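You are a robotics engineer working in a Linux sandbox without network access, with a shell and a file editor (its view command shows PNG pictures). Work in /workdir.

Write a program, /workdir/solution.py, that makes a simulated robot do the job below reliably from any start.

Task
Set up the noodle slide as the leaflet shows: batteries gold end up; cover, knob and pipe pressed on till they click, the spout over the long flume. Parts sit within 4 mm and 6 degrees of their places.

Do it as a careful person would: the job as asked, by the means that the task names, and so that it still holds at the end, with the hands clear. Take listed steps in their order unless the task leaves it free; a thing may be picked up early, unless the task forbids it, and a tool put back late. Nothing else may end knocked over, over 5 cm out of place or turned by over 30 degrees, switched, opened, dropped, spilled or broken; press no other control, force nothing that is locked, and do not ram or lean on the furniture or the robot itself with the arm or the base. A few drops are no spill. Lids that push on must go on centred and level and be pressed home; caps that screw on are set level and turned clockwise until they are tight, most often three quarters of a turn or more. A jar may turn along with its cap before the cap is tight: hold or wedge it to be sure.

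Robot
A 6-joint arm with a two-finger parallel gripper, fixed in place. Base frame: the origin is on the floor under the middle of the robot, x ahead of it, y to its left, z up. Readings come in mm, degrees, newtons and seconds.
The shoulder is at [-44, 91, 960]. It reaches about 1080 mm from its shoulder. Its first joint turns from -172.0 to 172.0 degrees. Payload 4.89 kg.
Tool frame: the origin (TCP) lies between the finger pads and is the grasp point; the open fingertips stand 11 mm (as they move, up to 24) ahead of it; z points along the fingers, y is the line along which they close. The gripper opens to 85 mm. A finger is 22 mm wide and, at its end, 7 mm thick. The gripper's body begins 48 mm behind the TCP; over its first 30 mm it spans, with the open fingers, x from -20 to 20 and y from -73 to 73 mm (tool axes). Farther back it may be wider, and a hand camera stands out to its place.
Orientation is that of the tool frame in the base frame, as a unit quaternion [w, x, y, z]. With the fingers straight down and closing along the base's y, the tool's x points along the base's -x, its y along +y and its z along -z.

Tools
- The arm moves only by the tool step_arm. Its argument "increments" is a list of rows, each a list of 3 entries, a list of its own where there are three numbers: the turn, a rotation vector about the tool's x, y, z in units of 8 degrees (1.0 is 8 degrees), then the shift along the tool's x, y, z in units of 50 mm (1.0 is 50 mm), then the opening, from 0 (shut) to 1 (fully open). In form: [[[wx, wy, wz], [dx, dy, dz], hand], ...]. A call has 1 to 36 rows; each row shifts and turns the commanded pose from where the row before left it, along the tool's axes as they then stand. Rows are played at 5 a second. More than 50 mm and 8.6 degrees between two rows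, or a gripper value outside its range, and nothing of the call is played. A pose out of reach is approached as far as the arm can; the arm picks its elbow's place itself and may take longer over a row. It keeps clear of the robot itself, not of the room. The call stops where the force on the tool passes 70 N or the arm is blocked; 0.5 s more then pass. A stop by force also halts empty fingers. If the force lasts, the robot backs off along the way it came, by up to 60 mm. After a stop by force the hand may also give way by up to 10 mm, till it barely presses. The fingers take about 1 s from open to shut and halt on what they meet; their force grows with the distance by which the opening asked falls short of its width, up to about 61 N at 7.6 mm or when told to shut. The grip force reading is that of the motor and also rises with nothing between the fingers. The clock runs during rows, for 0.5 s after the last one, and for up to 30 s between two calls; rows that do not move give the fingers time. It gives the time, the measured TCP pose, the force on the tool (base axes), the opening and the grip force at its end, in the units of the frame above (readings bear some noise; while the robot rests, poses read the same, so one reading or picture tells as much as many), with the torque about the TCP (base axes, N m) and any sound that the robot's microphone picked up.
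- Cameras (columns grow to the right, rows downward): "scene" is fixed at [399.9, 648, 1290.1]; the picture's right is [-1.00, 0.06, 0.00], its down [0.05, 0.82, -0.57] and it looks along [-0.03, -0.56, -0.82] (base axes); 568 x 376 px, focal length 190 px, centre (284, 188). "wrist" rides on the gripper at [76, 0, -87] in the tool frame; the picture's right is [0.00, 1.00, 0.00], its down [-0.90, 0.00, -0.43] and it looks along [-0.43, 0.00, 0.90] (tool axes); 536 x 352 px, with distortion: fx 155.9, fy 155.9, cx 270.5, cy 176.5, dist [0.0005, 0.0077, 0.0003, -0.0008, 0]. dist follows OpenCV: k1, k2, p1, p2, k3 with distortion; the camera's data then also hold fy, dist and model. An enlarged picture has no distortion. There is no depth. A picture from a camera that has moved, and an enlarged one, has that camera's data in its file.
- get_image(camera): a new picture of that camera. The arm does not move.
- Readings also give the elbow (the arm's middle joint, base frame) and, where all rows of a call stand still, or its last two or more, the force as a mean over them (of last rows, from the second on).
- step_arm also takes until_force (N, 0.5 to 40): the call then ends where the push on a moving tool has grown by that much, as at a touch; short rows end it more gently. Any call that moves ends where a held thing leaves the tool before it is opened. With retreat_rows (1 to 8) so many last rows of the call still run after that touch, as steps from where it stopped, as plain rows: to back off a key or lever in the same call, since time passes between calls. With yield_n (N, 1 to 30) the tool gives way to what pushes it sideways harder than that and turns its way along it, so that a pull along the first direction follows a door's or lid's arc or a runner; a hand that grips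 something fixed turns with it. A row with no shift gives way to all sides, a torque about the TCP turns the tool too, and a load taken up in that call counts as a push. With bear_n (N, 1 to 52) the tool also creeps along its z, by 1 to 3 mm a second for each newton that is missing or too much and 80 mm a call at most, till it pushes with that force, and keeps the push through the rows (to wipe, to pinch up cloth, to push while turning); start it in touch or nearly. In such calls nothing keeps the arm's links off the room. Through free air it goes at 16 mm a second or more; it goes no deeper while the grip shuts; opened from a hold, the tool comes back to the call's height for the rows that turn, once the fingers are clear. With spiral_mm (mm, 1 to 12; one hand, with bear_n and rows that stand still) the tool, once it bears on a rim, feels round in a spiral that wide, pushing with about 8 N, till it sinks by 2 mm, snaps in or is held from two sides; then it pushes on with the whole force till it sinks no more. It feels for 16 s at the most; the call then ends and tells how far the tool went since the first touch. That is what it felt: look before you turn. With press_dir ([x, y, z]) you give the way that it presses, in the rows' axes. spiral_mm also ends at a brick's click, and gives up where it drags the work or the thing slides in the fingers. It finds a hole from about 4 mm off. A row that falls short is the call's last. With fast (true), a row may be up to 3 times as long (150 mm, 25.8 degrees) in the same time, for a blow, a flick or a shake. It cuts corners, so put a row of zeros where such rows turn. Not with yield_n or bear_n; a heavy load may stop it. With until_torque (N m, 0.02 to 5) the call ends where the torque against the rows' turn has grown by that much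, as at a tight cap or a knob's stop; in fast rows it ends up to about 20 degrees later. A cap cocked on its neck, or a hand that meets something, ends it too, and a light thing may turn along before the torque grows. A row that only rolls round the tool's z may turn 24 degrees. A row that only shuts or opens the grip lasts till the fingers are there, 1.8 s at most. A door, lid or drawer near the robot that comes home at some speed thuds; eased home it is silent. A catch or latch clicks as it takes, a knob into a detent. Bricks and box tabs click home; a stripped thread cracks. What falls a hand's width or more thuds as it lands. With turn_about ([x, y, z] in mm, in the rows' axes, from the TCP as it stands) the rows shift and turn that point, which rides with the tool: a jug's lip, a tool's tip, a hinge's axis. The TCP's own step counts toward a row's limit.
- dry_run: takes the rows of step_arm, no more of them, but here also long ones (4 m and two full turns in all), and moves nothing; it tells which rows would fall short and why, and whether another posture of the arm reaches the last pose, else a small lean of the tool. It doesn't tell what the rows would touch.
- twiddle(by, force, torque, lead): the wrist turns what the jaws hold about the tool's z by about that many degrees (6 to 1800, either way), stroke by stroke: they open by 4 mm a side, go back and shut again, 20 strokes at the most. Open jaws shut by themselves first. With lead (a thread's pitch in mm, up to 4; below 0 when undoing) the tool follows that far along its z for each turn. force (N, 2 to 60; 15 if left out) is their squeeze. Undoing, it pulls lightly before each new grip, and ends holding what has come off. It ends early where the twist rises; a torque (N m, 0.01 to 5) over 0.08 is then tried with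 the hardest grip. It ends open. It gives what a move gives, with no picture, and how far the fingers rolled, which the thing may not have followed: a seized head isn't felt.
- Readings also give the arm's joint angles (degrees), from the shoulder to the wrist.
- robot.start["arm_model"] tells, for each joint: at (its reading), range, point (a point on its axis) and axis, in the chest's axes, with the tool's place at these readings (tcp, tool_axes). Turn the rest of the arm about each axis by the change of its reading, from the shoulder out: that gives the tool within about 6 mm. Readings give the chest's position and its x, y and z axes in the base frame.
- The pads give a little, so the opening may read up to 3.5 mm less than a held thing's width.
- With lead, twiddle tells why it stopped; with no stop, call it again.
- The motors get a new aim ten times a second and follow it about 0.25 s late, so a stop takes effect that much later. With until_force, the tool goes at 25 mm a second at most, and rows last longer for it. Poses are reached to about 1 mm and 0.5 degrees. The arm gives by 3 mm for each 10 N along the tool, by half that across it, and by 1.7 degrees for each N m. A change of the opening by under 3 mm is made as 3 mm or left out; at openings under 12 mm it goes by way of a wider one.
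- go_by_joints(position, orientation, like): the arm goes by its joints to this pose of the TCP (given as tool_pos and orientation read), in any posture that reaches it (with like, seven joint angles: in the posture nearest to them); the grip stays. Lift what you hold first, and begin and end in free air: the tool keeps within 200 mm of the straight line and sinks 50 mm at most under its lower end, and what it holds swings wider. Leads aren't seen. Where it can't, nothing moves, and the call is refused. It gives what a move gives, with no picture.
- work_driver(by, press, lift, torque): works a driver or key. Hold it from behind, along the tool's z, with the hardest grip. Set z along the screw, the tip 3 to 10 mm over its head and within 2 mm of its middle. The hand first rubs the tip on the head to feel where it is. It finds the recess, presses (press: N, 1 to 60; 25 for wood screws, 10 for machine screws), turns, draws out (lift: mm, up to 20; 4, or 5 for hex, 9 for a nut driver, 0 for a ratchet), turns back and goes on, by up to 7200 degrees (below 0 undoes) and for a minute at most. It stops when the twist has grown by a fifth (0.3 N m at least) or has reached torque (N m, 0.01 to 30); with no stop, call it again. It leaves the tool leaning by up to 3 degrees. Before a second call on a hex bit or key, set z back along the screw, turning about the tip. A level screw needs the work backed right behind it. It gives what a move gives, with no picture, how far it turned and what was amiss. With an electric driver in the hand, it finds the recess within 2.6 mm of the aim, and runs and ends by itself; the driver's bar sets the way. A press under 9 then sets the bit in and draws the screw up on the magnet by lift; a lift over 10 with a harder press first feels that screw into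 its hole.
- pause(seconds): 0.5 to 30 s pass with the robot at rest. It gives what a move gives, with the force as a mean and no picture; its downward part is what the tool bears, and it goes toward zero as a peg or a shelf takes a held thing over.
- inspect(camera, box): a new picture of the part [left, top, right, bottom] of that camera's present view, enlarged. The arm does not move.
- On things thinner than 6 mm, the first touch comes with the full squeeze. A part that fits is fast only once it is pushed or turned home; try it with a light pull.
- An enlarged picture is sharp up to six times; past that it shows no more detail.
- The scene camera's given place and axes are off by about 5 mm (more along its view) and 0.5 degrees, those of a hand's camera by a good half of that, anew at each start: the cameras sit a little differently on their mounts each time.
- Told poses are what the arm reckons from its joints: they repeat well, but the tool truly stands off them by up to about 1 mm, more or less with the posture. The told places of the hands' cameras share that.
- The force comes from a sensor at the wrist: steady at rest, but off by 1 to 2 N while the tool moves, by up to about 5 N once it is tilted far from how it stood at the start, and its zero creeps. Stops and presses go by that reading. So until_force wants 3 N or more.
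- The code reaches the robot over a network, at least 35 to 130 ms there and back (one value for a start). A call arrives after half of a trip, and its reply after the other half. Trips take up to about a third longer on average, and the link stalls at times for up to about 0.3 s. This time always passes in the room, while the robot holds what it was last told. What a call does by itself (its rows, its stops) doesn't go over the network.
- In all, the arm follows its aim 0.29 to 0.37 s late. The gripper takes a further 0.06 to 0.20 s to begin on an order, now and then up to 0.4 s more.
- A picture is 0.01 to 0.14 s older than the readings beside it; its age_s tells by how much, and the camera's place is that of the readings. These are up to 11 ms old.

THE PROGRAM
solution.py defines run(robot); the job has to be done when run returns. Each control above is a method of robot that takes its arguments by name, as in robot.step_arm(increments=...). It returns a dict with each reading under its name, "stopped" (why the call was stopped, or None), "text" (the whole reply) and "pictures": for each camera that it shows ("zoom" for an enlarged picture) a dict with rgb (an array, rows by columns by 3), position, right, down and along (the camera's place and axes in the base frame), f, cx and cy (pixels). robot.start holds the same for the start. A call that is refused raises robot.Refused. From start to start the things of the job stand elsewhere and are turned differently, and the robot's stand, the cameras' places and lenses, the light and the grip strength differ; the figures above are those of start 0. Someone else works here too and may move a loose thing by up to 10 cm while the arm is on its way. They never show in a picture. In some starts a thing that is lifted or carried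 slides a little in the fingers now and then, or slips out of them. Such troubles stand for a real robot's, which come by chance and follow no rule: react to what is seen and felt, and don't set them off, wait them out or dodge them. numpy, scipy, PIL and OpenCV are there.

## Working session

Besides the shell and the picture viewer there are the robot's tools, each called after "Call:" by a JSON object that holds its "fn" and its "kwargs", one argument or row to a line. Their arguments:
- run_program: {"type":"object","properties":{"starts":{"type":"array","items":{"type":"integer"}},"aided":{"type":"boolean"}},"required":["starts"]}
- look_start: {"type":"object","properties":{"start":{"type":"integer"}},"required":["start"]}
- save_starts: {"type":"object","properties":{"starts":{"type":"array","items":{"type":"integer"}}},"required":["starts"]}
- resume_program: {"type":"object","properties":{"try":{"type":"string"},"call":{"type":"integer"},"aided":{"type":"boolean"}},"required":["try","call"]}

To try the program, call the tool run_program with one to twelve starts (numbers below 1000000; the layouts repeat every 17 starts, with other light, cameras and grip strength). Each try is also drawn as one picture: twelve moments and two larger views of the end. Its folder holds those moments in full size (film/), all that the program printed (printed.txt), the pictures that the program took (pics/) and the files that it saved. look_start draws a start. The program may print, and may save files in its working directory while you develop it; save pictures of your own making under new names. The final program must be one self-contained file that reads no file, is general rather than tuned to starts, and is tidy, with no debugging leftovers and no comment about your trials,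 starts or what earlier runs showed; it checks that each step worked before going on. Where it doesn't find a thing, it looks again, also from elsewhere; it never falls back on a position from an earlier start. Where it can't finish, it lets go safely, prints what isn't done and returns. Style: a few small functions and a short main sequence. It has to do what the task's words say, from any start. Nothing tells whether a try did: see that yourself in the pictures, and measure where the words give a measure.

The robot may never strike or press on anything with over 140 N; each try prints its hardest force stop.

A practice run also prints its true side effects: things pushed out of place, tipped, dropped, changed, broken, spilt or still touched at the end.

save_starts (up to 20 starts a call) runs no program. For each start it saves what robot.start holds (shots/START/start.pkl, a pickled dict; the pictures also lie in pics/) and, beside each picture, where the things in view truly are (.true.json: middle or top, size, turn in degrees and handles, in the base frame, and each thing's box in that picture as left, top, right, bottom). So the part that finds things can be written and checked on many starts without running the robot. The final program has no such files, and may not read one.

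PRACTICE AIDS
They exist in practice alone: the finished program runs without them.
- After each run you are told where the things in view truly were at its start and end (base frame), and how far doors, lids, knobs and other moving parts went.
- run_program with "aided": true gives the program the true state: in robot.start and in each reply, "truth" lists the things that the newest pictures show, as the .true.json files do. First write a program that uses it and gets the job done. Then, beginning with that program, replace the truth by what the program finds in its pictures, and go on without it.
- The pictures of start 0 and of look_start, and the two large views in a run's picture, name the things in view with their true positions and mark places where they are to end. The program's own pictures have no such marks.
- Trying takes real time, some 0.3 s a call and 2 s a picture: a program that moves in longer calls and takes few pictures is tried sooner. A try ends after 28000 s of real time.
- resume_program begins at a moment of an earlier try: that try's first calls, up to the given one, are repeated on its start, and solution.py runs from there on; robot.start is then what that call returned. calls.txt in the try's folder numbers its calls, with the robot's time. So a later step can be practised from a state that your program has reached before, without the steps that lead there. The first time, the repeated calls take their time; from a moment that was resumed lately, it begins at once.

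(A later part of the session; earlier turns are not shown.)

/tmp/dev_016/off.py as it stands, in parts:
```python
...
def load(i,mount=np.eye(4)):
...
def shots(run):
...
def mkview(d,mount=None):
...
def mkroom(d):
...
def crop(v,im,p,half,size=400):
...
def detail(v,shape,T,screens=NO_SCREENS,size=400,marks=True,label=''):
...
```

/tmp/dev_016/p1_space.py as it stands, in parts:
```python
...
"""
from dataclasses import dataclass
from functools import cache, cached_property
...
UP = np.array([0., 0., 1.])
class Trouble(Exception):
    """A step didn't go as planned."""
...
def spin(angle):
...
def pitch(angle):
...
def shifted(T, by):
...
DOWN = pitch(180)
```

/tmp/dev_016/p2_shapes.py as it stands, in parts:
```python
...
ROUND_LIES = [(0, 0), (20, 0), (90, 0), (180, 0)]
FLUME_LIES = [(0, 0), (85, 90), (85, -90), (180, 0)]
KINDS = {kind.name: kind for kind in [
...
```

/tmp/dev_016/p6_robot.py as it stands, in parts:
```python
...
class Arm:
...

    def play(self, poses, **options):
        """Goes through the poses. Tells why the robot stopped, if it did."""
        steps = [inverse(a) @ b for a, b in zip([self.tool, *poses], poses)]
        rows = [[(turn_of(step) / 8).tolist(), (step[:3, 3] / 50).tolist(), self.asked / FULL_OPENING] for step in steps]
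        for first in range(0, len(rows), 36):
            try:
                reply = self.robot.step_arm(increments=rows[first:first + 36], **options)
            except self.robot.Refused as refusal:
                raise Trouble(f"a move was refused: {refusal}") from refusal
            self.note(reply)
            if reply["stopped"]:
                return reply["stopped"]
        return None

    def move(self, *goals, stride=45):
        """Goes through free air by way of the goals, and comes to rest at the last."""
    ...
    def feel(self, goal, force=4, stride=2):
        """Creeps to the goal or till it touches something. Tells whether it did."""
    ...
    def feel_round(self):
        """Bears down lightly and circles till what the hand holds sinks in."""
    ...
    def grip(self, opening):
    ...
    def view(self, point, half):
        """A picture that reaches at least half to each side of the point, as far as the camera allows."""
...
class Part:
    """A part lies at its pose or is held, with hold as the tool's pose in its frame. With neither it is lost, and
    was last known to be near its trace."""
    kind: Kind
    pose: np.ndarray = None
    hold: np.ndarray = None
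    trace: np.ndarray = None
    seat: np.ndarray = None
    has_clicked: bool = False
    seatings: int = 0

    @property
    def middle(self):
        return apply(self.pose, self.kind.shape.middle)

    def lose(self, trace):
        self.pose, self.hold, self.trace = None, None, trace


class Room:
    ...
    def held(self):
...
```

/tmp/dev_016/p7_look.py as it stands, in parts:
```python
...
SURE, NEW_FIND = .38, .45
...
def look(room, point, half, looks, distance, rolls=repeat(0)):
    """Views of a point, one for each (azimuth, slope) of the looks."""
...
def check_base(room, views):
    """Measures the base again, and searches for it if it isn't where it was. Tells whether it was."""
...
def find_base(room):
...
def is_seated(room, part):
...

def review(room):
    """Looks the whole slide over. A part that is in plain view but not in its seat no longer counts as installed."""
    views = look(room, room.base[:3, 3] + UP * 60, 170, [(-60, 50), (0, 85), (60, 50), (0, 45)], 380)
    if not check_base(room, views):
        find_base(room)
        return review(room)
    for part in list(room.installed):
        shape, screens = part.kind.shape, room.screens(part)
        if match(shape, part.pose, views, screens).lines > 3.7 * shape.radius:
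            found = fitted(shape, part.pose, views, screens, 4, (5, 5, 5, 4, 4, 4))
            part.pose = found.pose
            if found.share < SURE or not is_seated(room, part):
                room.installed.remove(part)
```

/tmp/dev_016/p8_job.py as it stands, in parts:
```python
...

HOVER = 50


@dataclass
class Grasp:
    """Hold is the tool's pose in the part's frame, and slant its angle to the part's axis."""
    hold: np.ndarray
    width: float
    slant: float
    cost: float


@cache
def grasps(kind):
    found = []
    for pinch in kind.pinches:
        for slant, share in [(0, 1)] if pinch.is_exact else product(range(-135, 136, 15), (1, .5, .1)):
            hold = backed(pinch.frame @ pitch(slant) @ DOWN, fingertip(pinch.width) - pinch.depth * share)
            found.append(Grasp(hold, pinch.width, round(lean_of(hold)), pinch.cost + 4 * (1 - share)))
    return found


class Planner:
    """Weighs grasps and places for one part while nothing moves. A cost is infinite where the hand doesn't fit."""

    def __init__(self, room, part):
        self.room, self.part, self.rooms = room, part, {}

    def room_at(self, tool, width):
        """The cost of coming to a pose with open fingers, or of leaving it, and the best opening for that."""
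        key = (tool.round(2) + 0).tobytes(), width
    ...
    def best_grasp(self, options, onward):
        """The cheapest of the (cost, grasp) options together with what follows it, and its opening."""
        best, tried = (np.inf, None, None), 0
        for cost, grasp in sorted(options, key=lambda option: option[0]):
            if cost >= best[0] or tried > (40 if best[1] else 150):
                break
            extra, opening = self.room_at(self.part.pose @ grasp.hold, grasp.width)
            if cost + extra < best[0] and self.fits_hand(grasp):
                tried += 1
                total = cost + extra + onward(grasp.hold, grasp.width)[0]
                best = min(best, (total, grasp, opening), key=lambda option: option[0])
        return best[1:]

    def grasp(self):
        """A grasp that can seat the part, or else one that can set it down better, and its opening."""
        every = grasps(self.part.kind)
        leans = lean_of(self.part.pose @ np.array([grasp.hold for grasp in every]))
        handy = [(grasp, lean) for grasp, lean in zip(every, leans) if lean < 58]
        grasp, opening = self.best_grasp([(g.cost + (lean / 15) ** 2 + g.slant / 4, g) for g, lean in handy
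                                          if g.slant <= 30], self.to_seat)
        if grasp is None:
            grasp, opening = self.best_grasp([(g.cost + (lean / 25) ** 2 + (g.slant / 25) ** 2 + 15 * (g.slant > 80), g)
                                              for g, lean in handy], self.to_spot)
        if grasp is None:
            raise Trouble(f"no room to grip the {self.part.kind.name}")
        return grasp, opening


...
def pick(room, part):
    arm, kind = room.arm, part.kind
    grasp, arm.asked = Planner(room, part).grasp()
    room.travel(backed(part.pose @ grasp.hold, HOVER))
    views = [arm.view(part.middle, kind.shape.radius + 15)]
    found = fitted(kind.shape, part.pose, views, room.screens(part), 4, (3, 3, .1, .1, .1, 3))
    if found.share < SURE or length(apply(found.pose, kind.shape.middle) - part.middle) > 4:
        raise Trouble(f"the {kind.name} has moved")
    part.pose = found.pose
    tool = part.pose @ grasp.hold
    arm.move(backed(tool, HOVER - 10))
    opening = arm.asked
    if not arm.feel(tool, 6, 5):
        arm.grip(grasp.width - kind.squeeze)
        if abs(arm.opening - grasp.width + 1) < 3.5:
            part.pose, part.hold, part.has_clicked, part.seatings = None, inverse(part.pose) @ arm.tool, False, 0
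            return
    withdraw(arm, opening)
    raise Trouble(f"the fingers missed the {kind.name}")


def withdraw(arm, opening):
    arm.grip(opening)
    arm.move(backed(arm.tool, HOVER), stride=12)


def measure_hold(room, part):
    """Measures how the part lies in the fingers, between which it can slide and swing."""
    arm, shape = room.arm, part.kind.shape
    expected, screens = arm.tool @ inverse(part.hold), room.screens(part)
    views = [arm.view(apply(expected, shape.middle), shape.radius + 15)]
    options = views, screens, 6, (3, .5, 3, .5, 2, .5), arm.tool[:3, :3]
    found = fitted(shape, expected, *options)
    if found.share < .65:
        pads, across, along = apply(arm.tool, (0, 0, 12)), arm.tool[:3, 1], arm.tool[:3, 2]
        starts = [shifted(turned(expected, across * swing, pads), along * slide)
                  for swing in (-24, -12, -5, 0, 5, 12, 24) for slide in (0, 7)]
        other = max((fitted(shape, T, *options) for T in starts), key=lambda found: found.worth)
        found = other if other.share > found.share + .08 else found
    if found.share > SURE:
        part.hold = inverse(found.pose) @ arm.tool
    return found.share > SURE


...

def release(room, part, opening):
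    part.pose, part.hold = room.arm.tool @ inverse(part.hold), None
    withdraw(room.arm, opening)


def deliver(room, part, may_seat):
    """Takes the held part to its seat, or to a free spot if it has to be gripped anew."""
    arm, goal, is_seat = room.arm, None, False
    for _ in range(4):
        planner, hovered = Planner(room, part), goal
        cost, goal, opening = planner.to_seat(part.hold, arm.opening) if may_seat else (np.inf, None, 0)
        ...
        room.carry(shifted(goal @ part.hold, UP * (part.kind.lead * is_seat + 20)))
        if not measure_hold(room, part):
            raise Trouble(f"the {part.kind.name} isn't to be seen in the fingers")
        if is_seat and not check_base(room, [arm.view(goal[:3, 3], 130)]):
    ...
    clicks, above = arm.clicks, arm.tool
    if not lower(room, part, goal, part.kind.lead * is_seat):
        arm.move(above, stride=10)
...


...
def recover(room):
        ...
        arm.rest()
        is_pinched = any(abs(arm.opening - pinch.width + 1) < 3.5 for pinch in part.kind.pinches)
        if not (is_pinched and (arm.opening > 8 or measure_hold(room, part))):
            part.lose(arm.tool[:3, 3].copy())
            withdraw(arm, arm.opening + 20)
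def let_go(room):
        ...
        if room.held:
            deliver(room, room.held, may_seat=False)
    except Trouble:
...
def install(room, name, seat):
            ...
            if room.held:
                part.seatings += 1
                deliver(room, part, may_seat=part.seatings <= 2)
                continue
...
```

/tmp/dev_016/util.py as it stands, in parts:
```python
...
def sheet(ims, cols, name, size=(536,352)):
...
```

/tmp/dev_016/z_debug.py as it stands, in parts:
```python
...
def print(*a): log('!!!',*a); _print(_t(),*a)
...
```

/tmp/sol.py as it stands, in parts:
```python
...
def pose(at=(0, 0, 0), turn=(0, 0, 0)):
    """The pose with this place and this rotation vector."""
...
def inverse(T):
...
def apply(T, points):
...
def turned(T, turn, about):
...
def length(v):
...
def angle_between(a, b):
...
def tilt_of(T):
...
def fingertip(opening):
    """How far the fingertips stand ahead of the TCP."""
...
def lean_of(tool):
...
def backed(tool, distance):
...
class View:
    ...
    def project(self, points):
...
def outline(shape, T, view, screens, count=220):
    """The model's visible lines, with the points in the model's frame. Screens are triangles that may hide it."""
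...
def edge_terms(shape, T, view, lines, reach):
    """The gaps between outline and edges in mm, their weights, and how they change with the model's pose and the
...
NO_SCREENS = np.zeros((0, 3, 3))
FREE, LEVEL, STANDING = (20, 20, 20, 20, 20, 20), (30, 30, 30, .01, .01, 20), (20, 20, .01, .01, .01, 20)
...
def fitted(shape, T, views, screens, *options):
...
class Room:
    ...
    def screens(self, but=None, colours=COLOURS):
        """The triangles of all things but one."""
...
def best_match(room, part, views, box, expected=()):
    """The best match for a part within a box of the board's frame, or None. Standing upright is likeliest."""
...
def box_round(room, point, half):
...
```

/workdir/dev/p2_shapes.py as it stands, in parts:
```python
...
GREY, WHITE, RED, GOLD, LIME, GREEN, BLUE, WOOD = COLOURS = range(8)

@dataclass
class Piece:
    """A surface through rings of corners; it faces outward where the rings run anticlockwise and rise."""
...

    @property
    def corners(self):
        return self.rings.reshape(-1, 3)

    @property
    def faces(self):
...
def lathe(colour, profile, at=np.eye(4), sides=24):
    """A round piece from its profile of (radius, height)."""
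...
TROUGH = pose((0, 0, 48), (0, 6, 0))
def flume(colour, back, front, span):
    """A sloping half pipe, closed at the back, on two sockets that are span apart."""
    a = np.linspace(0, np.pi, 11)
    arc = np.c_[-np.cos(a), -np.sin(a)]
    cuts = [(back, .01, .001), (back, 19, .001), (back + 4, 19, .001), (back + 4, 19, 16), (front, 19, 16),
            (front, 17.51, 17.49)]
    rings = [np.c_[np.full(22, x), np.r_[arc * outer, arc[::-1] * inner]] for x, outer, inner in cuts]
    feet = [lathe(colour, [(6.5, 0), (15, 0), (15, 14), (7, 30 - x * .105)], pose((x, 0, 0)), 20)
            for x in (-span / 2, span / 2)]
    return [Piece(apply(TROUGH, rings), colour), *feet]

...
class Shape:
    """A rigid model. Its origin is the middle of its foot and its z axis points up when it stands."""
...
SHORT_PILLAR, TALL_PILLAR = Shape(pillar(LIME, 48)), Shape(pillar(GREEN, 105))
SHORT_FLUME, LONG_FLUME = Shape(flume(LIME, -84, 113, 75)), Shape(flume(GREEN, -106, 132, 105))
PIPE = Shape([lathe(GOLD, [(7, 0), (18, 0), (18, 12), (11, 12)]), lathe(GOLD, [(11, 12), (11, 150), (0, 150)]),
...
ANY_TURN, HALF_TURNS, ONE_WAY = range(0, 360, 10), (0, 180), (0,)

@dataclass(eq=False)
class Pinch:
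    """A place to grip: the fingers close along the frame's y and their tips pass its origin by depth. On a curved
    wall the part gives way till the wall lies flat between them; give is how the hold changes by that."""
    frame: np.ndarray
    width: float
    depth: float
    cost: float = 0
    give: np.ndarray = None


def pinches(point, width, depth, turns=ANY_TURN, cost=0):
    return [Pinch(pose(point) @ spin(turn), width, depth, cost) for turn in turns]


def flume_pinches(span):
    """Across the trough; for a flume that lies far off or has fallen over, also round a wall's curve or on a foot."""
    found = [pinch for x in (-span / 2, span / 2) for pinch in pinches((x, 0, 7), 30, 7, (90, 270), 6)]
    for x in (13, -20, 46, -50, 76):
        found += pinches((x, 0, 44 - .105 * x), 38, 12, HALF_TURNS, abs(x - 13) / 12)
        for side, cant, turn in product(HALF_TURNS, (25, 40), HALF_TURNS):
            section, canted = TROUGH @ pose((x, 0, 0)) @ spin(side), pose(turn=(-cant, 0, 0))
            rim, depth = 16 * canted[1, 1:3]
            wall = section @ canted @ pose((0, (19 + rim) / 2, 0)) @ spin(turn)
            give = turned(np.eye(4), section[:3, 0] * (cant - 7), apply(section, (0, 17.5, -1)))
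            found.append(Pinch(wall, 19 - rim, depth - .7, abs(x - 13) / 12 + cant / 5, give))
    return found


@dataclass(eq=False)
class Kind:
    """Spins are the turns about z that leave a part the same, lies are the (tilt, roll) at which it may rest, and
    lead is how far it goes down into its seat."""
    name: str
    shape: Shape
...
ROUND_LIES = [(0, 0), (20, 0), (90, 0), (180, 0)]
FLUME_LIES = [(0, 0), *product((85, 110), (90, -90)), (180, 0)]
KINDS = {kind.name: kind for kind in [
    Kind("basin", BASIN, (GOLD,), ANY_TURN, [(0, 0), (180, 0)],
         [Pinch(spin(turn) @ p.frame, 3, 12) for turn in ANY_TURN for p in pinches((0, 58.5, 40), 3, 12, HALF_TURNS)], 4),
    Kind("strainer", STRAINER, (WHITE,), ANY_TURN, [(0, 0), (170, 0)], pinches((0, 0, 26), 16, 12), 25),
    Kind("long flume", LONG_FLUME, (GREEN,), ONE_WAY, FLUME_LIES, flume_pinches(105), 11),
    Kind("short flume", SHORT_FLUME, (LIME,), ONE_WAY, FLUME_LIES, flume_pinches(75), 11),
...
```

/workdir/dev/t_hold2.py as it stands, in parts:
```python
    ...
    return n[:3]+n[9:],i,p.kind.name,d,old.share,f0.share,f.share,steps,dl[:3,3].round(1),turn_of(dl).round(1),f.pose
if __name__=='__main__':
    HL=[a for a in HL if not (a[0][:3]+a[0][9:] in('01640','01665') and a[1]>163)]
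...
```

View /workdir/v.png

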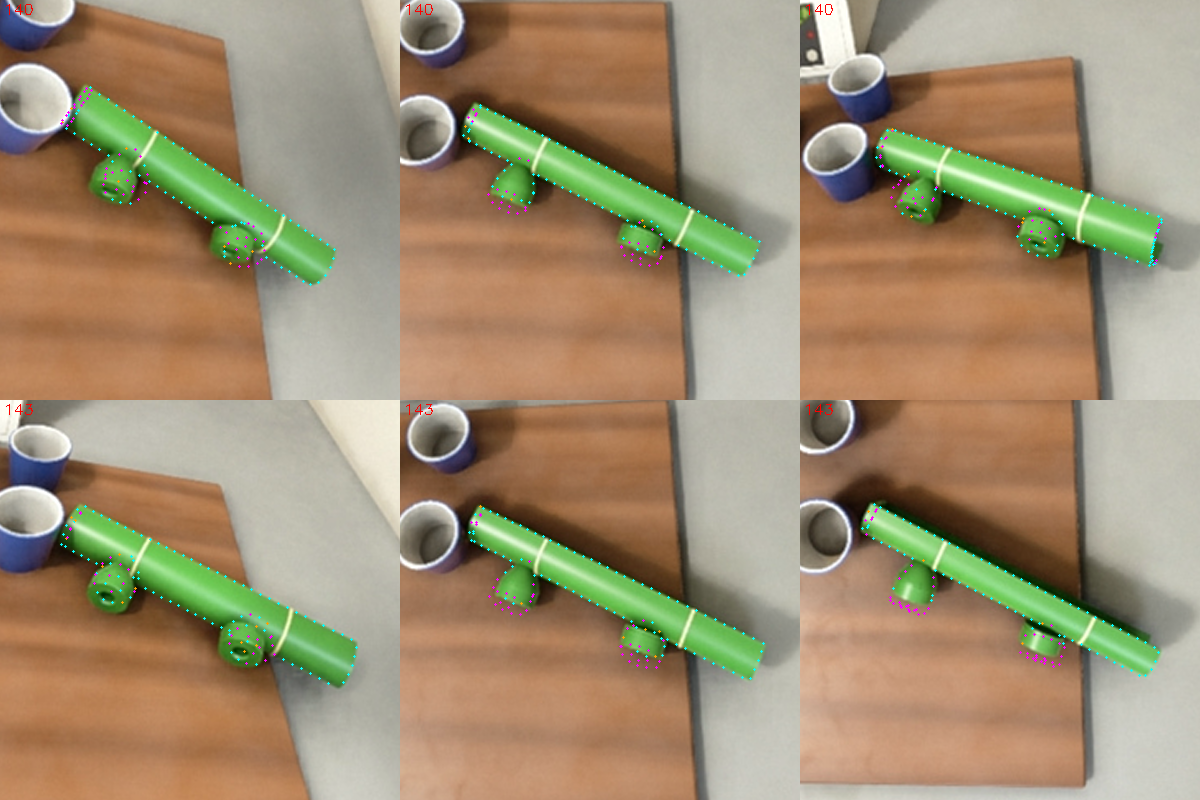

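```bash
cd /workdir/dev && export OMP_NUM_THREADS=1 && cat > t_x.py <<'E'
from off import *
C=[]
for run in ['016_start69','016_start52','016_start35','016_start43','016_start56','016_start59','015_start44','015_start47']:
    D=shots(run)
    for i,d in enumerate(D):
        if d['state'][0] is None: continue
        nxt=D[min(i+3,len(D)-1)]['state'][2]
        for (n,T,h,s,inst),(n2,T2,*_) in zip(d['state'][2],nxt):
            if 'flume' not in n: continue
            if h is not None: T=d['T']@inverse(h)
            elif T is None or T2 is None or length(T[:3,3]-T2[:3,3])>3: continue
            front=132 if n[0]=='l' else 113
            E=T@TROUGH; p=apply(E,(front,0,-8))
            cam=np.array(d['position']); a=angle_between(cam-p,E[:3,0]); loc=np.array([d['right'],d['down'],d['along']])@(p-cam)
            if loc[2]<20: continue
            px=loc[:2]/loc[2]*d['f']+(d['cx'],d['cy'])
            if not(40<px[0]<500 and 40<px[1]<320): continue
            C.append((np.cos(np.radians(a))*min(d['f'],900)/loc[2],run,i,n,T,p,a,d))
C.sort(key=lambda c:-c[0]); ims=[]
for c in C[:8]:
    v=mkview(c[-1]); im,M=crop(v,v.raw,c[5],32,380)
    sh=KINDS[c[3]].shape
    for q in v.project(apply(c[4],outline(sh,c[4],v,NO_SCREENS,500).points))[0]:
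        q=M@np.r_[q,1]; cv2.circle(im,(int(q[0]),int(q[1])),1,(255,0,255),-1)
    print(c[:4],c[6]); ims.append(im)
D=shots('016_start69')
for i,pt in ((142,(590,-190,765)),(145,(590,-190,765)),(175,None),(176,None)):
    v=mkview(D[i])
    if pt is None: ims.append(cv2.resize(v.raw[::-1,::-1],(380,380)))
    else: ims.append(crop(v,v.raw,np.array(pt,float)+(-12,20,0),60,380)[0])
sheet(ims,4,'/workdir/v.png',(380,380))
E
python3 t_x.py
```

```text
(np.float64(1.5904262933971909), '015_start47', 90, 'short flume') 61.43043110575097
(np.float64(1.1310289718332989), '016_start56', 166, 'long flume') 38.123461518807765
(np.float64(1.0613419484368474), '015_start44', 166, 'long flume') 37.733221856778655
(np.float64(1.0586402527223833), '016_start43', 165, 'long flume') 38.10060709531323
(np.float64(1.0451229909729838), '016_start59', 159, 'long flume') 38.337030690842916
(np.float64(1.0431842715394408), '016_start52', 183, 'long flume') 38.36426529354628
(np.float64(1.0351139186451055), '016_start35', 185, 'long flume') 38.8542553499371
(np.float64(1.0211004915589), '016_start35', 205, 'short flume') 49.36405200075746
```

View /workdir/v.png

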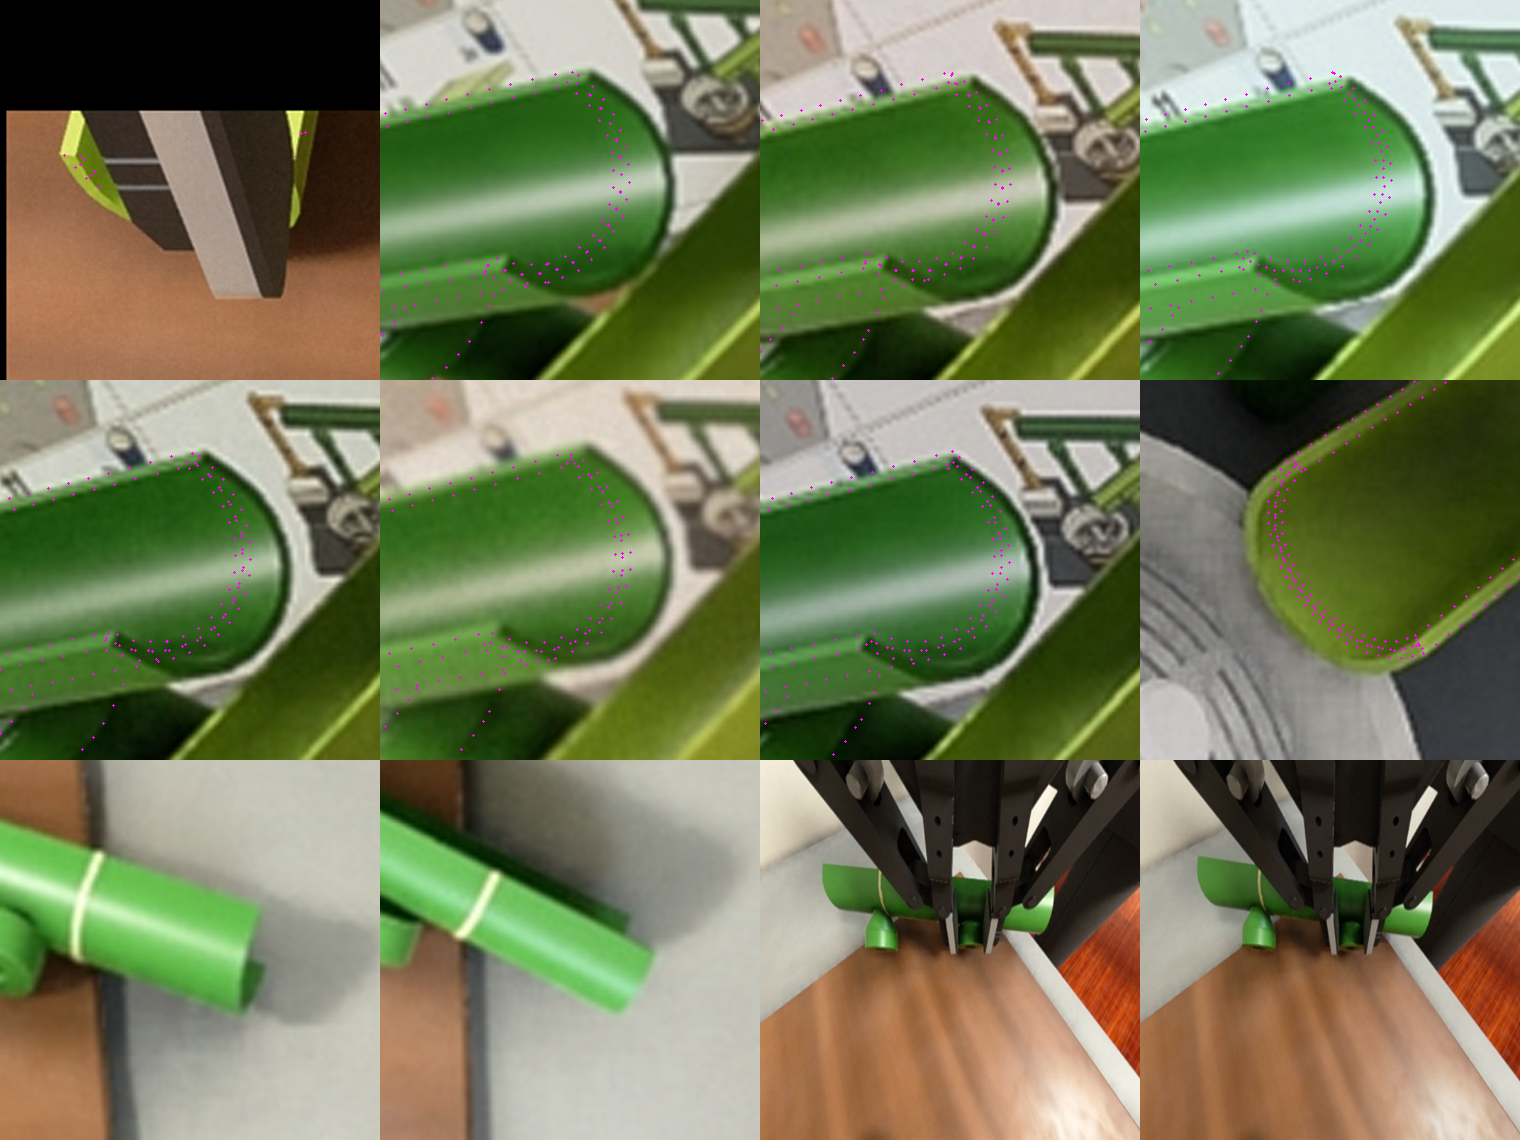

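```bash
cd /workdir/dev && export OMP_NUM_THREADS=1 && cat > meas_fl2.py <<'E'
from off import *
from multiprocessing import Pool
def model(name,P):
    a=np.linspace(0,np.pi,11)
    def sec(w,b):
        # straight wall of height h that narrows by tp, then an ellipse
        h=P['h']; arc=np.c_[-np.cos(a)*(w-P['tp']),-h-np.sin(a)*(b-h)]
        return np.r_[[(-w,0)],arc,[(w,0)]] if h>0 else np.c_[-np.cos(a)*w,-np.sin(a)*b]
    back,front,span=(P['lb'],P['lf'],105) if name[0]=='l' else (P['sb'],P['sf'],75)
    col=GREEN if name[0]=='l' else LIME
    o,i=sec(P['w'],P['b']),sec(P['w']-P['t'],P['b']-P['t']); z=o*1e-4
    cuts=[(back,z*10,z),(back,o,z),(back+4,o,z),(back+4,o,i),(front,o,i),(front,(o+i)/2*1.0005,(o+i)/2*.9995)]
    rings=[np.c_[np.full(2*len(o),x),np.r_[A,B[::-1]]] for x,A,B in cuts]
    TR=pose((0,0,P['z']),(0,P['sl'],0))
    feet=[lathe(col,[(6.5,0),(P['fr'],0),(P['fr'],P['fh']),(P['ft'],max(P['z']-P['b']+1-x*.105,P['fh']+1))],pose((x,0,0)),20) for x in (-span/2,span/2)]
    return Shape([Piece(apply(TR,rings),col),*feet])
P0=dict(h=0,tp=0,w=19,b=19,t=3,z=48,sl=6,fr=15,fh=14,ft=7,lb=-106,lf=132,sb=-84,sf=113)
G=[]
for run in ['016_start69','016_start52','016_start35','016_start43','016_start56','015_start44']:
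    D=shots(run)
    for name in ('long flume','short flume'):
        I=[i for i,d in enumerate(D) if d['tag']=='pick '+name]
        i=I[0]; r=mkroom(D[i]); p=[q for q in r.parts if q.kind.name==name][0]
        G.append((name,'stand',p.pose,[mkview(d) for d in D[i-3:i+1]],r.screens(p)))
        if run!='016_start69':
            r=mkroom(D[-1]); p=[q for q in r.parts if q.kind.name==name][0]
            G.append((name,'seat',p.pose,[mkview(d) for d in D[-4:]],r.screens(p)))
D=shots('016_start69'); r=mkroom(D[150]); p=[q for q in r.parts if q.kind.name=='long flume'][0]
T=turned(p.pose,p.pose[:3,0]*0,p.middle)
for s in (1,-1):
    T=turned(p.pose,p.pose[:3,0]*20*s,apply(p.pose,(0,0,30)))
    if tilt_of(T)<100: break
for rg in (range(140,147),range(147,151)): G.append(('long flume','lie',T,[mkview(D[j]) for j in rg],r.screens(p)))
def score(P,show=False):
    S={n:model(n,P) for n in('long flume','short flume')}; out=[]
    for name,how,T,V,sc in G:
        f=fitted(S[name],T,V,sc,6 if how=='lie' else 3,STANDING if how=='stand' else FREE)
        e=[]
        for v in V:
            L=outline(S[name],f.pose,v,sc,400)
            if len(L.points):
                gap,w,_,g=edge_terms(S[name],f.pose,v,L,2); e+=list(w*np.exp(-(gap/(.3+.6*g))**2))
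        out.append((how,np.mean(e),f))
    if show: return out
    return [np.mean([o[1] for o in out if o[0]==h]) for h in('stand','seat','lie')]
if __name__=='__main__':
    base=dict(P0,**eval(sys.argv[1])); L=[dict(base,**x) for x in eval(sys.argv[2])]
    with Pool(2) as Q:
        for x,s in zip(eval(sys.argv[2]),Q.map(score,L,1)): print(x,np.round(s,3),round(np.dot(s,(.45,.35,.2)),3))
E
time python3 meas_fl2.py '{}' '[dict(b=b) for b in (19,23,25,27,29)]+[dict(b=b,h=h) for b in (25,27,29) for h in (4,8)]'
```

```text
{'b': 19} [0.589 0.568 0.497] 0.563
{'b': 23} [0.6   0.568 0.513] 0.571
{'b': 25} [0.609 0.58  0.564] 0.59
{'b': 27} [0.615 0.602 0.587] 0.605
{'b': 29} [0.611 0.606 0.49 ] 0.585
{'b': 25, 'h': 4} [0.605 0.604 0.568] 0.597
{'b': 25, 'h': 8} [0.618 0.642 0.577] 0.618
{'b': 27, 'h': 4} [0.611 0.627 0.595] 0.613
{'b': 27, 'h': 8} [0.615 0.628 0.594] 0.615
{'b': 29, 'h': 4} [0.611 0.607 0.485] 0.584
{'b': 29, 'h': 8} [0.593 0.589 0.477] 0.568
real	0m25.402s
user	0m39.906s
sys	0m1.502s
```

```bash
cd /workdir/dev && export OMP_NUM_THREADS=1 && cat > meas_fl3.py <<'E'
from meas_fl2 import *
P=dict(P0,b=26,h=7)
steps=dict(b=.7,h=2,tp=.7,w=.4,t=.5,z=.7,sl=.3,fr=.7,fh=2,ft=2,lb=1,lf=1,sb=1,sf=1)
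W=(.45,.35,.2)
with Pool(2) as Q:
    best=np.dot(score(P),W); print(best)
    for rnd in range(4):
        for k,s in steps.items():
            L=[dict(P,**{k:P[k]+s*m*(1 if rnd<2 else .5)}) for m in(-1,1)]
            R=[np.dot(x,W) for x in Q.map(score,L,1)]
            if max(R)>best: best=max(R); P=L[int(np.argmax(R))]
        print(round(best,3),{k:round(v,2) for k,v in P.items()},np.round(score(P),3),flush=True)
E
time python3 meas_fl3.py; grep -i flume ../layouts.txt | head -4
```

```text
0.6274636115279557
0.665 {'h': 7, 'tp': 0, 'w': 19.4, 'b': 26, 't': 3, 'z': 48, 'sl': 6, 'fr': 15.7, 'fh': 14, 'ft': 9, 'lb': -105, 'lf': 133, 'sb': -85, 'sf': 113} [0.676 0.666 0.64 ]
0.677 {'h': 5, 'tp': 0.7, 'w': 19.4, 'b': 26, 't': 3, 'z': 48, 'sl': 6, 'fr': 15.7, 'fh': 14, 'ft': 9, 'lb': -105, 'lf': 134, 'sb': -85, 'sf': 113} [0.688 0.672 0.662]
0.687 {'h': 6.0, 'tp': 0.7, 'w': 19.4, 'b': 26.35, 't': 3, 'z': 48, 'sl': 6, 'fr': 16.05, 'fh': 14, 'ft': 9, 'lb': -105.5, 'lf': 134.5, 'sb': -85, 'sf': 113} [0.69  0.685 0.684]
0.69 {'h': 7.0, 'tp': 0.7, 'w': 19.4, 'b': 26.35, 't': 3, 'z': 48, 'sl': 6, 'fr': 15.7, 'fh': 14, 'ft': 8.0, 'lb': -105.5, 'lf': 134.5, 'sb': -85, 'sf': 113} [0.693 0.692 0.682]
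    long flume [639.0, 755.0, 766.0] [241.0, 38.0, 59.0] 49.0 7 [722.0, 809.0] 
    short flume [672.0, 618.0, 770.0] [200.0, 38.0, 57.0] -180.0 0 [742.0, 799.0] 
    long flume [740.0, 714.0, 772.0] [241.0, 38.0, 59.0] -23.0 0 [742.0, 801.0] 
    short flume [622.0, 618.0, 770.0] [200.0, 38.0, 57.0] -180.0 0 [742.0, 799.0] 
real	3m23.963s
user	6m8.718s
sys	0m4.245s
```

```bash
cd /workdir/dev && export OMP_NUM_THREADS=1 && python3 - <<'E'
def sub(f,a,b,n=1):
    s=open(f).read(); assert s.count(a)>=1,(f,a); assert n==0 or s.count(a)==n,(f,a,s.count(a)); open(f,'w').write(s.replace(a,b))
sub('p2_shapes.py','''    """A sloping half pipe, closed at the back, on two sockets that are span apart."""
    a = np.linspace(0, np.pi, 11)
    arc = np.c_[-np.cos(a), -np.sin(a)]
    cuts = [(back, .01, .001), (back, 19, .001), (back + 4, 19, .001), (back + 4, 19, 16), (front, 19, 16),
            (front, 17.51, 17.49)]
    rings = [np.c_[np.full(22, x), np.r_[arc * outer, arc[::-1] * inner]] for x, outer, inner in cuts]
    feet = [lathe(colour, [(6.5, 0), (15, 0), (15, 14), (7, 30 - x * .105)], pose((x, 0, 0)), 20)
            for x in (-span / 2, span / 2)]
''','''    """A sloping U-shaped trough, closed at the back, on two sockets that are span apart."""
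    a = np.linspace(0, np.pi, 11)
    outer, inner = (np.r_[[(-r - .5, 0)], np.c_[-np.cos(a) * r, -7.4 - np.sin(a) * r], [(r + .5, 0)]] for r in (18.8, 15.8))
    shut, midway = outer / 1e4, (outer + inner) / 2
    cuts = [(back, shut * 10, shut), (back, outer, shut), (back + 4, outer, shut), (back + 4, outer, inner),
            (front, outer, inner), (front, midway * 1.0005, midway * .9995)]
    rings = [np.c_[np.full(26, x), np.r_[outside, inside[::-1]]] for x, outside, inside in cuts]
    feet = [lathe(colour, [(6.5, 0), (15.6, 0), (15.6, 14), (8, 23 - x * .105)], pose((x, 0, 0)), 20)
            for x in (-span / 2, span / 2)]
''')
sub('p2_shapes.py','Shape(flume(LIME, -84, 113, 75)), Shape(flume(GREEN, -106, 132, 105))','Shape(flume(LIME, -85, 113, 75)), Shape(flume(GREEN, -105.5, 134.5, 105))')
sub('p2_shapes.py','FLUME_LIES = [(0, 0), *product((85, 110), (90, -90)), (180, 0)]','FLUME_LIES = [(0, 0), (85, 90), (85, -90), (180, 0)]')
sub('p8_job.py','if pinch.is_exact else','if pinch.give is not None else')
E
cat > t_x.py <<'E'
from off import *
D=shots('016_start69')
ims=[]
for i in (140,143,147):
    V=[mkview(D[j]) for j in range(i,i+3)]; r=mkroom(D[i]); p=[q for q in r.parts if q.kind.name=='long flume'][0]
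    t=time.time(); f=best_match(r,p,V,box_round(r,p.middle,p.kind.shape.radius+110),[p.pose])
    print(i,round(f.share,2),apply(f.pose,p.kind.shape.middle).round(1),'tilt %.1f'%tilt_of(f.pose),'xz %.1f'%np.degrees(np.arcsin(f.pose[2,0])),'low %.1f'%(apply(f.pose,p.kind.shape.corners)[:,2].min()-r.board[2,3]),round(time.time()-t,1))
    if i==143: ims+=[detail(v,p.kind.shape,f.pose,NO_SCREENS,400,label=str(i)) for v in V]
H={(n[:3]+n[9:],i):z for n,i,z in pickle.load(open('holds.pkl','rb'))}
for c in [('01635',137),('01652',143),('01669',137),('01652',145),('01635',139)]:
    z=H[c]; r=mkroom(z); p=r.held; v=mkview(z); sh=p.kind.shape; tool=r.arm.tool; sc=r.screens(p)
    e=tool@inverse(p.hold); pads=tool@pose((0,0,12))
    near=lambda T:fitted(sh,T,[v],sc,6,(3,1.2,3,3,2,2),tool[:3,:3])
    F=[near(pads@pose(turn=(a,0,0))@inverse(pads)@e) for a in range(-36,37,6)]
    print(c)
    for f in sorted(F,key=lambda f:-f.share)[:3]:
        h=inverse(TROUGH)@inverse(f.pose)@tool; print('   %.2f %.0f'%(f.share,f.lines),'tip in trough',apply(h,(0,0,23.9)).round(1),'dir',h[:3,2].round(3),'cant %.1f'%np.degrees(np.arcsin(h[1,2])))
    f=max(F,key=lambda f:f.share)
    if len(ims)<6: ims.append(detail(v,sh,f.pose,sc,400,label=str(c)))
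sheet(ims,3,'/workdir/v.png',(400,400))
E
python3 t_x.py
```

```text
140 0.87 [620.9 -78.6 761.8] tilt 85.9 xz 0.2 low 0.3 7.0
143 0.9 [620.9 -78.4 761.1] tilt 87.1 xz 0.2 low -0.6 4.7
147 0.89 [620.  -79.4 761.5] tilt 86.9 xz 0.3 low 0.1 4.2
('01635', 137)
   0.96 224 tip in trough [ 13.1 -17.7 -12.5] dir [-0.027  0.048 -0.998] cant 2.8
   0.95 322 tip in trough [ 13.  -16.7 -14.2] dir [-0.013  0.141 -0.99 ] cant 8.1
   0.79 316 tip in trough [ 13.1 -15.  -15.5] dir [ 0.     0.22  -0.976] cant 12.7
('01652', 143)
   0.94 213 tip in trough [ 13.4 -17.4 -12.4] dir [-0.012  0.043 -0.999] cant 2.4
   0.90 302 tip in trough [ 13.2 -16.3 -14.3] dir [-0.002  0.131 -0.991] cant 7.5
   0.81 212 tip in trough [ 13.3 -18.2 -11. ] dir [-0.018 -0.071 -0.997] cant -4.1
('01669', 137)
   0.95 299 tip in trough [ 13.4 -17.  -14.1] dir [-0.008  0.127 -0.992] cant 7.3
   0.95 217 tip in trough [ 13.4 -18.2 -12.1] dir [-0.021  0.031 -0.999] cant 1.8
   0.91 295 tip in trough [ 13.2 -15.6 -15.8] dir [ 0.007  0.214 -0.977] cant 12.4
('01652', 145)
   0.95 217 tip in trough [ 13.1 -17.6 -12.1] dir [-0.01   0.042 -0.999] cant 2.4
   0.90 320 tip in trough [ 13.  -16.5 -13.9] dir [ 0.002  0.132 -0.991] cant 7.6
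   0.82 212 tip in trough [ 13.2 -18.3 -10.3] dir [-0.019 -0.073 -0.997] cant -4.2
('01635', 139)
   0.95 226 tip in trough [ 12.6 -18.  -12.4] dir [-0.024  0.045 -0.999] cant 2.6
   0.95 331 tip in trough [ 12.5 -16.9 -14. ] dir [-0.011  0.133 -0.991] cant 7.7
   0.74 306 tip in trough [ 12.5 -15.3 -15.5] dir [ 0.003  0.218 -0.976] cant 12.6
```

View /workdir/v.png

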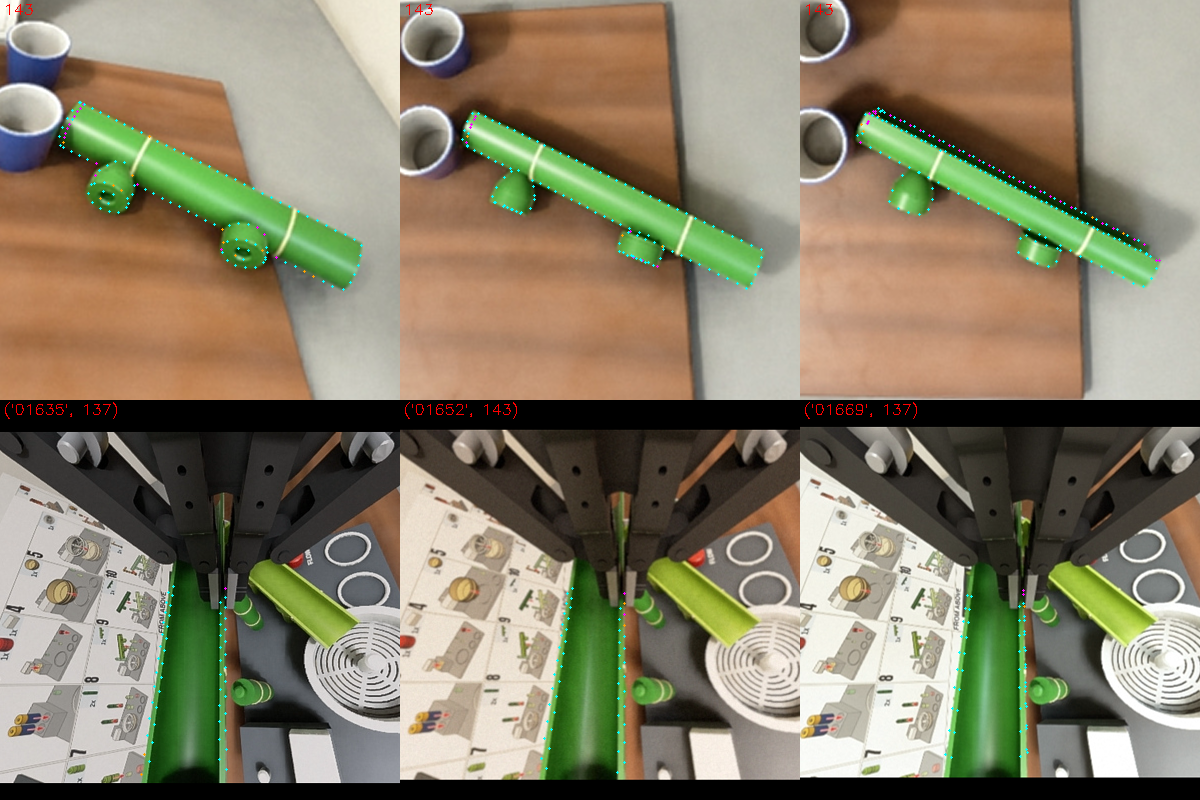

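```bash
cd /workdir/dev && export OMP_NUM_THREADS=1 && cat > ed.py <<'E'
def sub(f,a,b,n=1):
    f='/workdir/dev/'+f; s=open(f).read(); assert s.count(a)>=1,(f,a); assert n==0 or s.count(a)==n,(f,a,s.count(a)); open(f,'w').write(s.replace(a,b))
def between(f,a,b,new):
    f='/workdir/dev/'+f; s=open(f).read(); i=s.index(a); j=s.index(b,i) if b else len(s); open(f,'w').write(s[:i]+new+s[j:])
E
python3 - <<'E'
from ed import *
between('p2_shapes.py','@dataclass(eq=False)\nclass Pinch','@dataclass(eq=False)\nclass Kind','''@dataclass(eq=False)
class Pinch:
    """A place to grip: the fingers close along the frame's y and their tips pass its origin by depth. Where the part
    gives way to the squeeze, it ends up in another pinch."""
    frame: np.ndarray
    width: float
    depth: float
    cost: float = 0
    ends_in: "Pinch" = None


def pinches(point, width, depth, turns=ANY_TURN, cost=0):
    return [Pinch(pose(point) @ spin(turn), width, depth, cost) for turn in turns]


def wall_pinch(rim, cant, turn, cost):
    """Fingers that are canted against a flume's wall roll the flume till the wall lies flat between them."""
    aside = 12 * np.tan(np.radians(cant))
    frame = rim @ pose(turn=(-cant, 0, 0)) @ pose((0, aside / 2, 0)) @ spin(turn)
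    return Pinch(frame, 3 + aside, 12, cost + cant / 4, wall_pinch(rim, 0, turn, cost) if cant else None)


def flume_pinches(span):
    """Across the trough; for a flume that lies far off or has fallen over, also on a wall or on a foot."""
    found = [pinch for x in (-span / 2, span / 2) for pinch in pinches((x, 0, 7), 30, 7, (90, 270), 6)]
    for x in (13, -20, 46, -50, 76):
        found += pinches((x, 0, 44 - .105 * x), 38, 12, HALF_TURNS, abs(x - 13) / 12)
        for side, cant, turn in product(HALF_TURNS, (19, 34), HALF_TURNS):
            rim = TROUGH @ pose((x, 0, 0)) @ spin(side) @ pose((0, 17.8, 0), (-6, 0, 0))
            found.append(wall_pinch(rim, cant, turn, abs(x - 13) / 12))
    return found


''')
between('p8_job.py','@dataclass\nclass Grasp','class Planner','''class Grasp:
    """A way to take a pinch. Hold is the tool's pose in the part's frame, slant its angle to the part's axis, and
    squeezed the grasp that comes of it once the fingers have shut."""

    def __init__(self, pinch, pitched=0, depth_share=1):
        self.pinch, self.width, self.cost = pinch, pinch.width, pinch.cost + 4 * (1 - depth_share)
        self.hold = backed(pinch.frame @ pitch(pitched) @ DOWN, fingertip(pinch.width) - pinch.depth * depth_share)
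        self.slant = round(lean_of(self.hold))
        self.squeezed = Grasp(pinch.ends_in) if pinch.ends_in else self
        self.is_exact = self.squeezed is self


@cache
def grasps(kind):
    variants = list(product(range(-135, 136, 15), (1, .5, .1)))
    return [Grasp(pinch, *variant) for pinch in kind.pinches for variant in ([()] if pinch.ends_in else variants)]


''')
sub('p8_job.py','onward(grasp.hold, grasp.width)[0]','onward(grasp.squeezed.hold, grasp.squeezed.width)[0]')
between('p8_job.py','        handy = [(grasp, lean)','        if grasp is None:\n            raise','''        handy = [(g, g.cost + 8 * self.part.misses.count(g.pinch), lean) for g, lean in zip(every, leans) if lean < 58]
        grasp, opening = self.best_grasp([(cost + (lean / 15) ** 2 + g.slant / 4, g) for g, cost, lean in handy
                                          if g.slant <= 30 and g.is_exact], self.to_seat)
        if grasp is None:
            grasp, opening = self.best_grasp([(cost + (lean / 25) ** 2 + (g.slant / 25) ** 2 + 15 * (g.slant > 80), g)
                                              for g, cost, lean in handy], self.to_spot)
''')
between('p8_job.py','    opening = arm.asked\n','def withdraw','''    opening, squeezed = arm.asked, grasp.squeezed
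    if not arm.feel(tool, 6, 5):
        arm.grip(squeezed.width - kind.squeeze)
        if abs(arm.opening - squeezed.width + 1) < 3.5 and arm.is_pinching:
            x, _, z = apply(inverse(tool), arm.tool[:3, 3])
            part.pose, part.hold, part.has_clicked = None, squeezed.hold @ pose((x, 0, z)), False
            part.deliveries = 0 if grasp.is_exact else SEATINGS
            return
    part.misses.append(grasp.pinch)
    withdraw(arm, opening)
    raise Trouble(f"the fingers missed the {kind.name}")


''')
sub('p8_job.py','HOVER = 50\n','HOVER, SEATINGS = 50, 2\n')
between('p8_job.py','def measure_hold','def release','''SLIPS = [*(pose((0, 0, slide), (0, swing, 0)) for swing in (-24, -12, -5, 0, 5, 12, 24) for slide in (0, 7)),
         *(pose(turn=(0, swing, 0)) for swing in (-70, -55, -40, 40, 55, 70)),
         *(pose(turn=(roll, 0, 0)) for roll in (-18, -9, 9, 18))]


def measure_hold(room, part):
    """Measures how the part lies in the fingers, between which it can slide and swing. Tells whether it was seen."""
    arm, shape = room.arm, part.kind.shape
    expected, pads = arm.tool @ inverse(part.hold), arm.tool @ pose((0, 0, 12))
    views = [arm.view(apply(expected, shape.middle), shape.radius + 15)]
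    options = views, room.screens(part), 6, (3, 1.2, 3, .7, 2, 2), arm.tool[:3, :3]
    found = fitted(shape, expected, *options)
    if found.share < .75:
        rivals = [fitted(shape, pads @ slip @ inverse(pads) @ expected, *options) for slip in SLIPS]
        clearly_better = [r for r in rivals if r.share > max(found.share + .2, .5) and r.lines > found.lines / 2]
        found = max(clearly_better, key=lambda rival: rival.share, default=found)
    if found.share > SURE:
        part.hold = inverse(found.pose) @ arm.tool
    return found.share > SURE


def lower(room, part, goal, lead):
    """Lowers the held part onto its goal, feeling round if it meets a rim. Tells whether it got there."""
    arm, slack = room.arm, np.clip(lead / 2, 2.5, 5)

    def height():
        return (arm.tool @ inverse(part.hold))[2, 3] - goal[2, 3] - 2 * part.kind.clicks

    arm.move(shifted(goal @ part.hold, UP * (lead + 10)))
    arm.feel(shifted(goal @ part.hold, UP * -6))
    if 2 < height() < lead - 5:
        arm.feel(shifted(goal @ part.hold, UP * -6), 6)
    if lead and height() > slack:
        arm.feel_round()
    return height() < slack + 1


''')
between('p8_job.py','def deliver','    for _ in range(4):','''def deliver(room, part):
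    """Takes the held part to its seat, or to a free spot if it has to be gripped anew. If that has failed too, it is
    set down there by feel alone."""
    part.deliveries += 1
    may_seat, is_strict = part.deliveries <= SEATINGS, part.deliveries <= SEATINGS + 1
    arm, goal, is_seat = room.arm, None, False
''')
sub('p8_job.py','        if not measure_hold(room, part):\n            raise','        if not measure_hold(room, part) and is_strict:\n            raise')
sub('p8_job.py','    if not lower(room, part, goal, part.kind.lead * is_seat):','    if not lower(room, part, goal, part.kind.lead * is_seat) and is_strict:')
between('p8_job.py','        is_pinched = any(','            part.lose(arm.tool','        if not arm.is_pinching:\n')
sub('p8_job.py','''            deliver(room, room.held, may_seat=False)''','''            room.held.deliveries = SEATINGS + 1
            deliver(room, room.held)''')
sub('p8_job.py','''                part.seatings += 1
                deliver(room, part, may_seat=part.seatings <= 2)''','''                deliver(room, part)''')
sub('p6_robot.py','    seatings: int = 0\n','    deliveries: int = 0\n    misses: list = field(default_factory=list)\n')
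sub('p1_space.py','import dataclass','import dataclass, field')
sub('p6_robot.py','''    def play(self''','''    @property
    def is_pinching(self):
        return self.opening > self.asked + 1.5

    def play(self''')
between('p7_look.py','def review',None,'''def review(room):
    """Looks the whole slide over. A part that isn't in its seat no longer counts as installed."""
    views = look(room, room.base[:3, 3] + UP * 60, 170, [(-60, 50), (0, 85), (60, 50), (0, 45)], 380)
    if not check_base(room, views):
        find_base(room)
        return review(room)
    for part in [part for part in room.installed if part.kind.name not in COVERED]:
        found = fitted(part.kind.shape, part.pose, views, room.screens(part), 4, (5, 5, 5, 4, 4, 4))
        part.pose = found.pose
        if found.share < SURE or not is_seated(room, part):
            room.installed.remove(part)
''')
open('p2_shapes.py','a').write('COVERED = ("battery", "basin", "short pillar", "tall pillar")\n')
E
grep -n "pick (basin\|pick (cup" ../runs/016*/log.txt | sed 's/.*pick//' | cut -c1-70 | awk '{print $1,$NF,$(NF-2),$(NF-3),$(NF-4)}' | sort | uniq -c | sort -rn | head -30; cat t_rev.py; grep -h -B2 -A3 "left the tool\|leaves\|slip" ../runs/016_start40*/log.txt | head -20 | cut -c1-200
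```

```text
      1 (cup, v195] 55.6) w -5
      1 (cup, v193] 54.7) w 3
      1 (cup, v186] 55.2) w -1
      1 (cup, v184] 55.2) w -5
      1 (cup, v184] 54.7) w 2
      1 (cup, v176] 54.3) w 0
      1 (cup, v175] 54.9) w -1
      1 (cup, v169] 55.5) w -2
      1 (cup, v167] 55.7) w -31
      1 (cup, v166] 55.2) w -4
      1 (cup, v164] 55.1) w -5
      1 (cup, v160] 55.2) w -2
      1 (basin, v78] 3.6) w 1
      1 (basin, v77] 2.9) w 4
      1 (basin, v75] 3.9) w 1
      1 (basin, v73] 2.0) w -0
      1 (basin, v73] 1.9) w -0
      1 (basin, v73] 1.6) w 1
      1 (basin, v63] 2.2) w 2
      1 (basin, v63] 1.6) w -2
from off import *
for s in (34,36,37,39,40,41,42,43,48):
    D=shots(f'014_start{s}'); idx=[i for i,d in enumerate(D) if d['tag']=='review '][:4]
    room=mkroom(D[idx[0]]); V=[mkview(D[i]) for i in idx]; check_base(room,V); out=[]
    for p in room.installed:
        m=match(p.kind.shape,p.pose,V,room.screens(p)); f=fitted(p.kind.shape,p.pose,V,room.screens(p),4,(5,5,5,4,4,4))
        q=Part(p.kind,f.pose,seat=p.seat)
        out.append('%s L%.1f %.2f>%.2f %.1f/%.1f'%(p.kind.name[:2]+p.kind.name[-2:],m.lines/p.kind.shape.radius,m.share,f.share,*misfit(room,q)))
    print(s,' | '.join(o for o in out if not o.startswith('bary')))
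1149 c508 locate (cup, share 0.76, [205.3, 0.0]) [4s v161]
1163 c513 pick (cup, share 0.52, lean 0 slant 0 roll -5 w 55.1) [1s v164]
1166 c514    stop stopped in row 6: the held thing left the tool; the commanded pose is now the measured one 
1166 c514 !!! cup: the arm stopped in row 6: the held thing left the tool; the commanded pose is now the measured one
1173 c517 measure_hold (False_, share 0.02, [0.0, 0.0, 0.0], [0.0, 0.0, 0.0]) [1s v165]
1173 c517 !!! cup: the cup isnt to be seen in the fingers
1180 c520 measure_hold (False_, share 0.04, [0.0, 0.0, 0.0], [0.0, 0.0, 0.0]) [1s v166]
```

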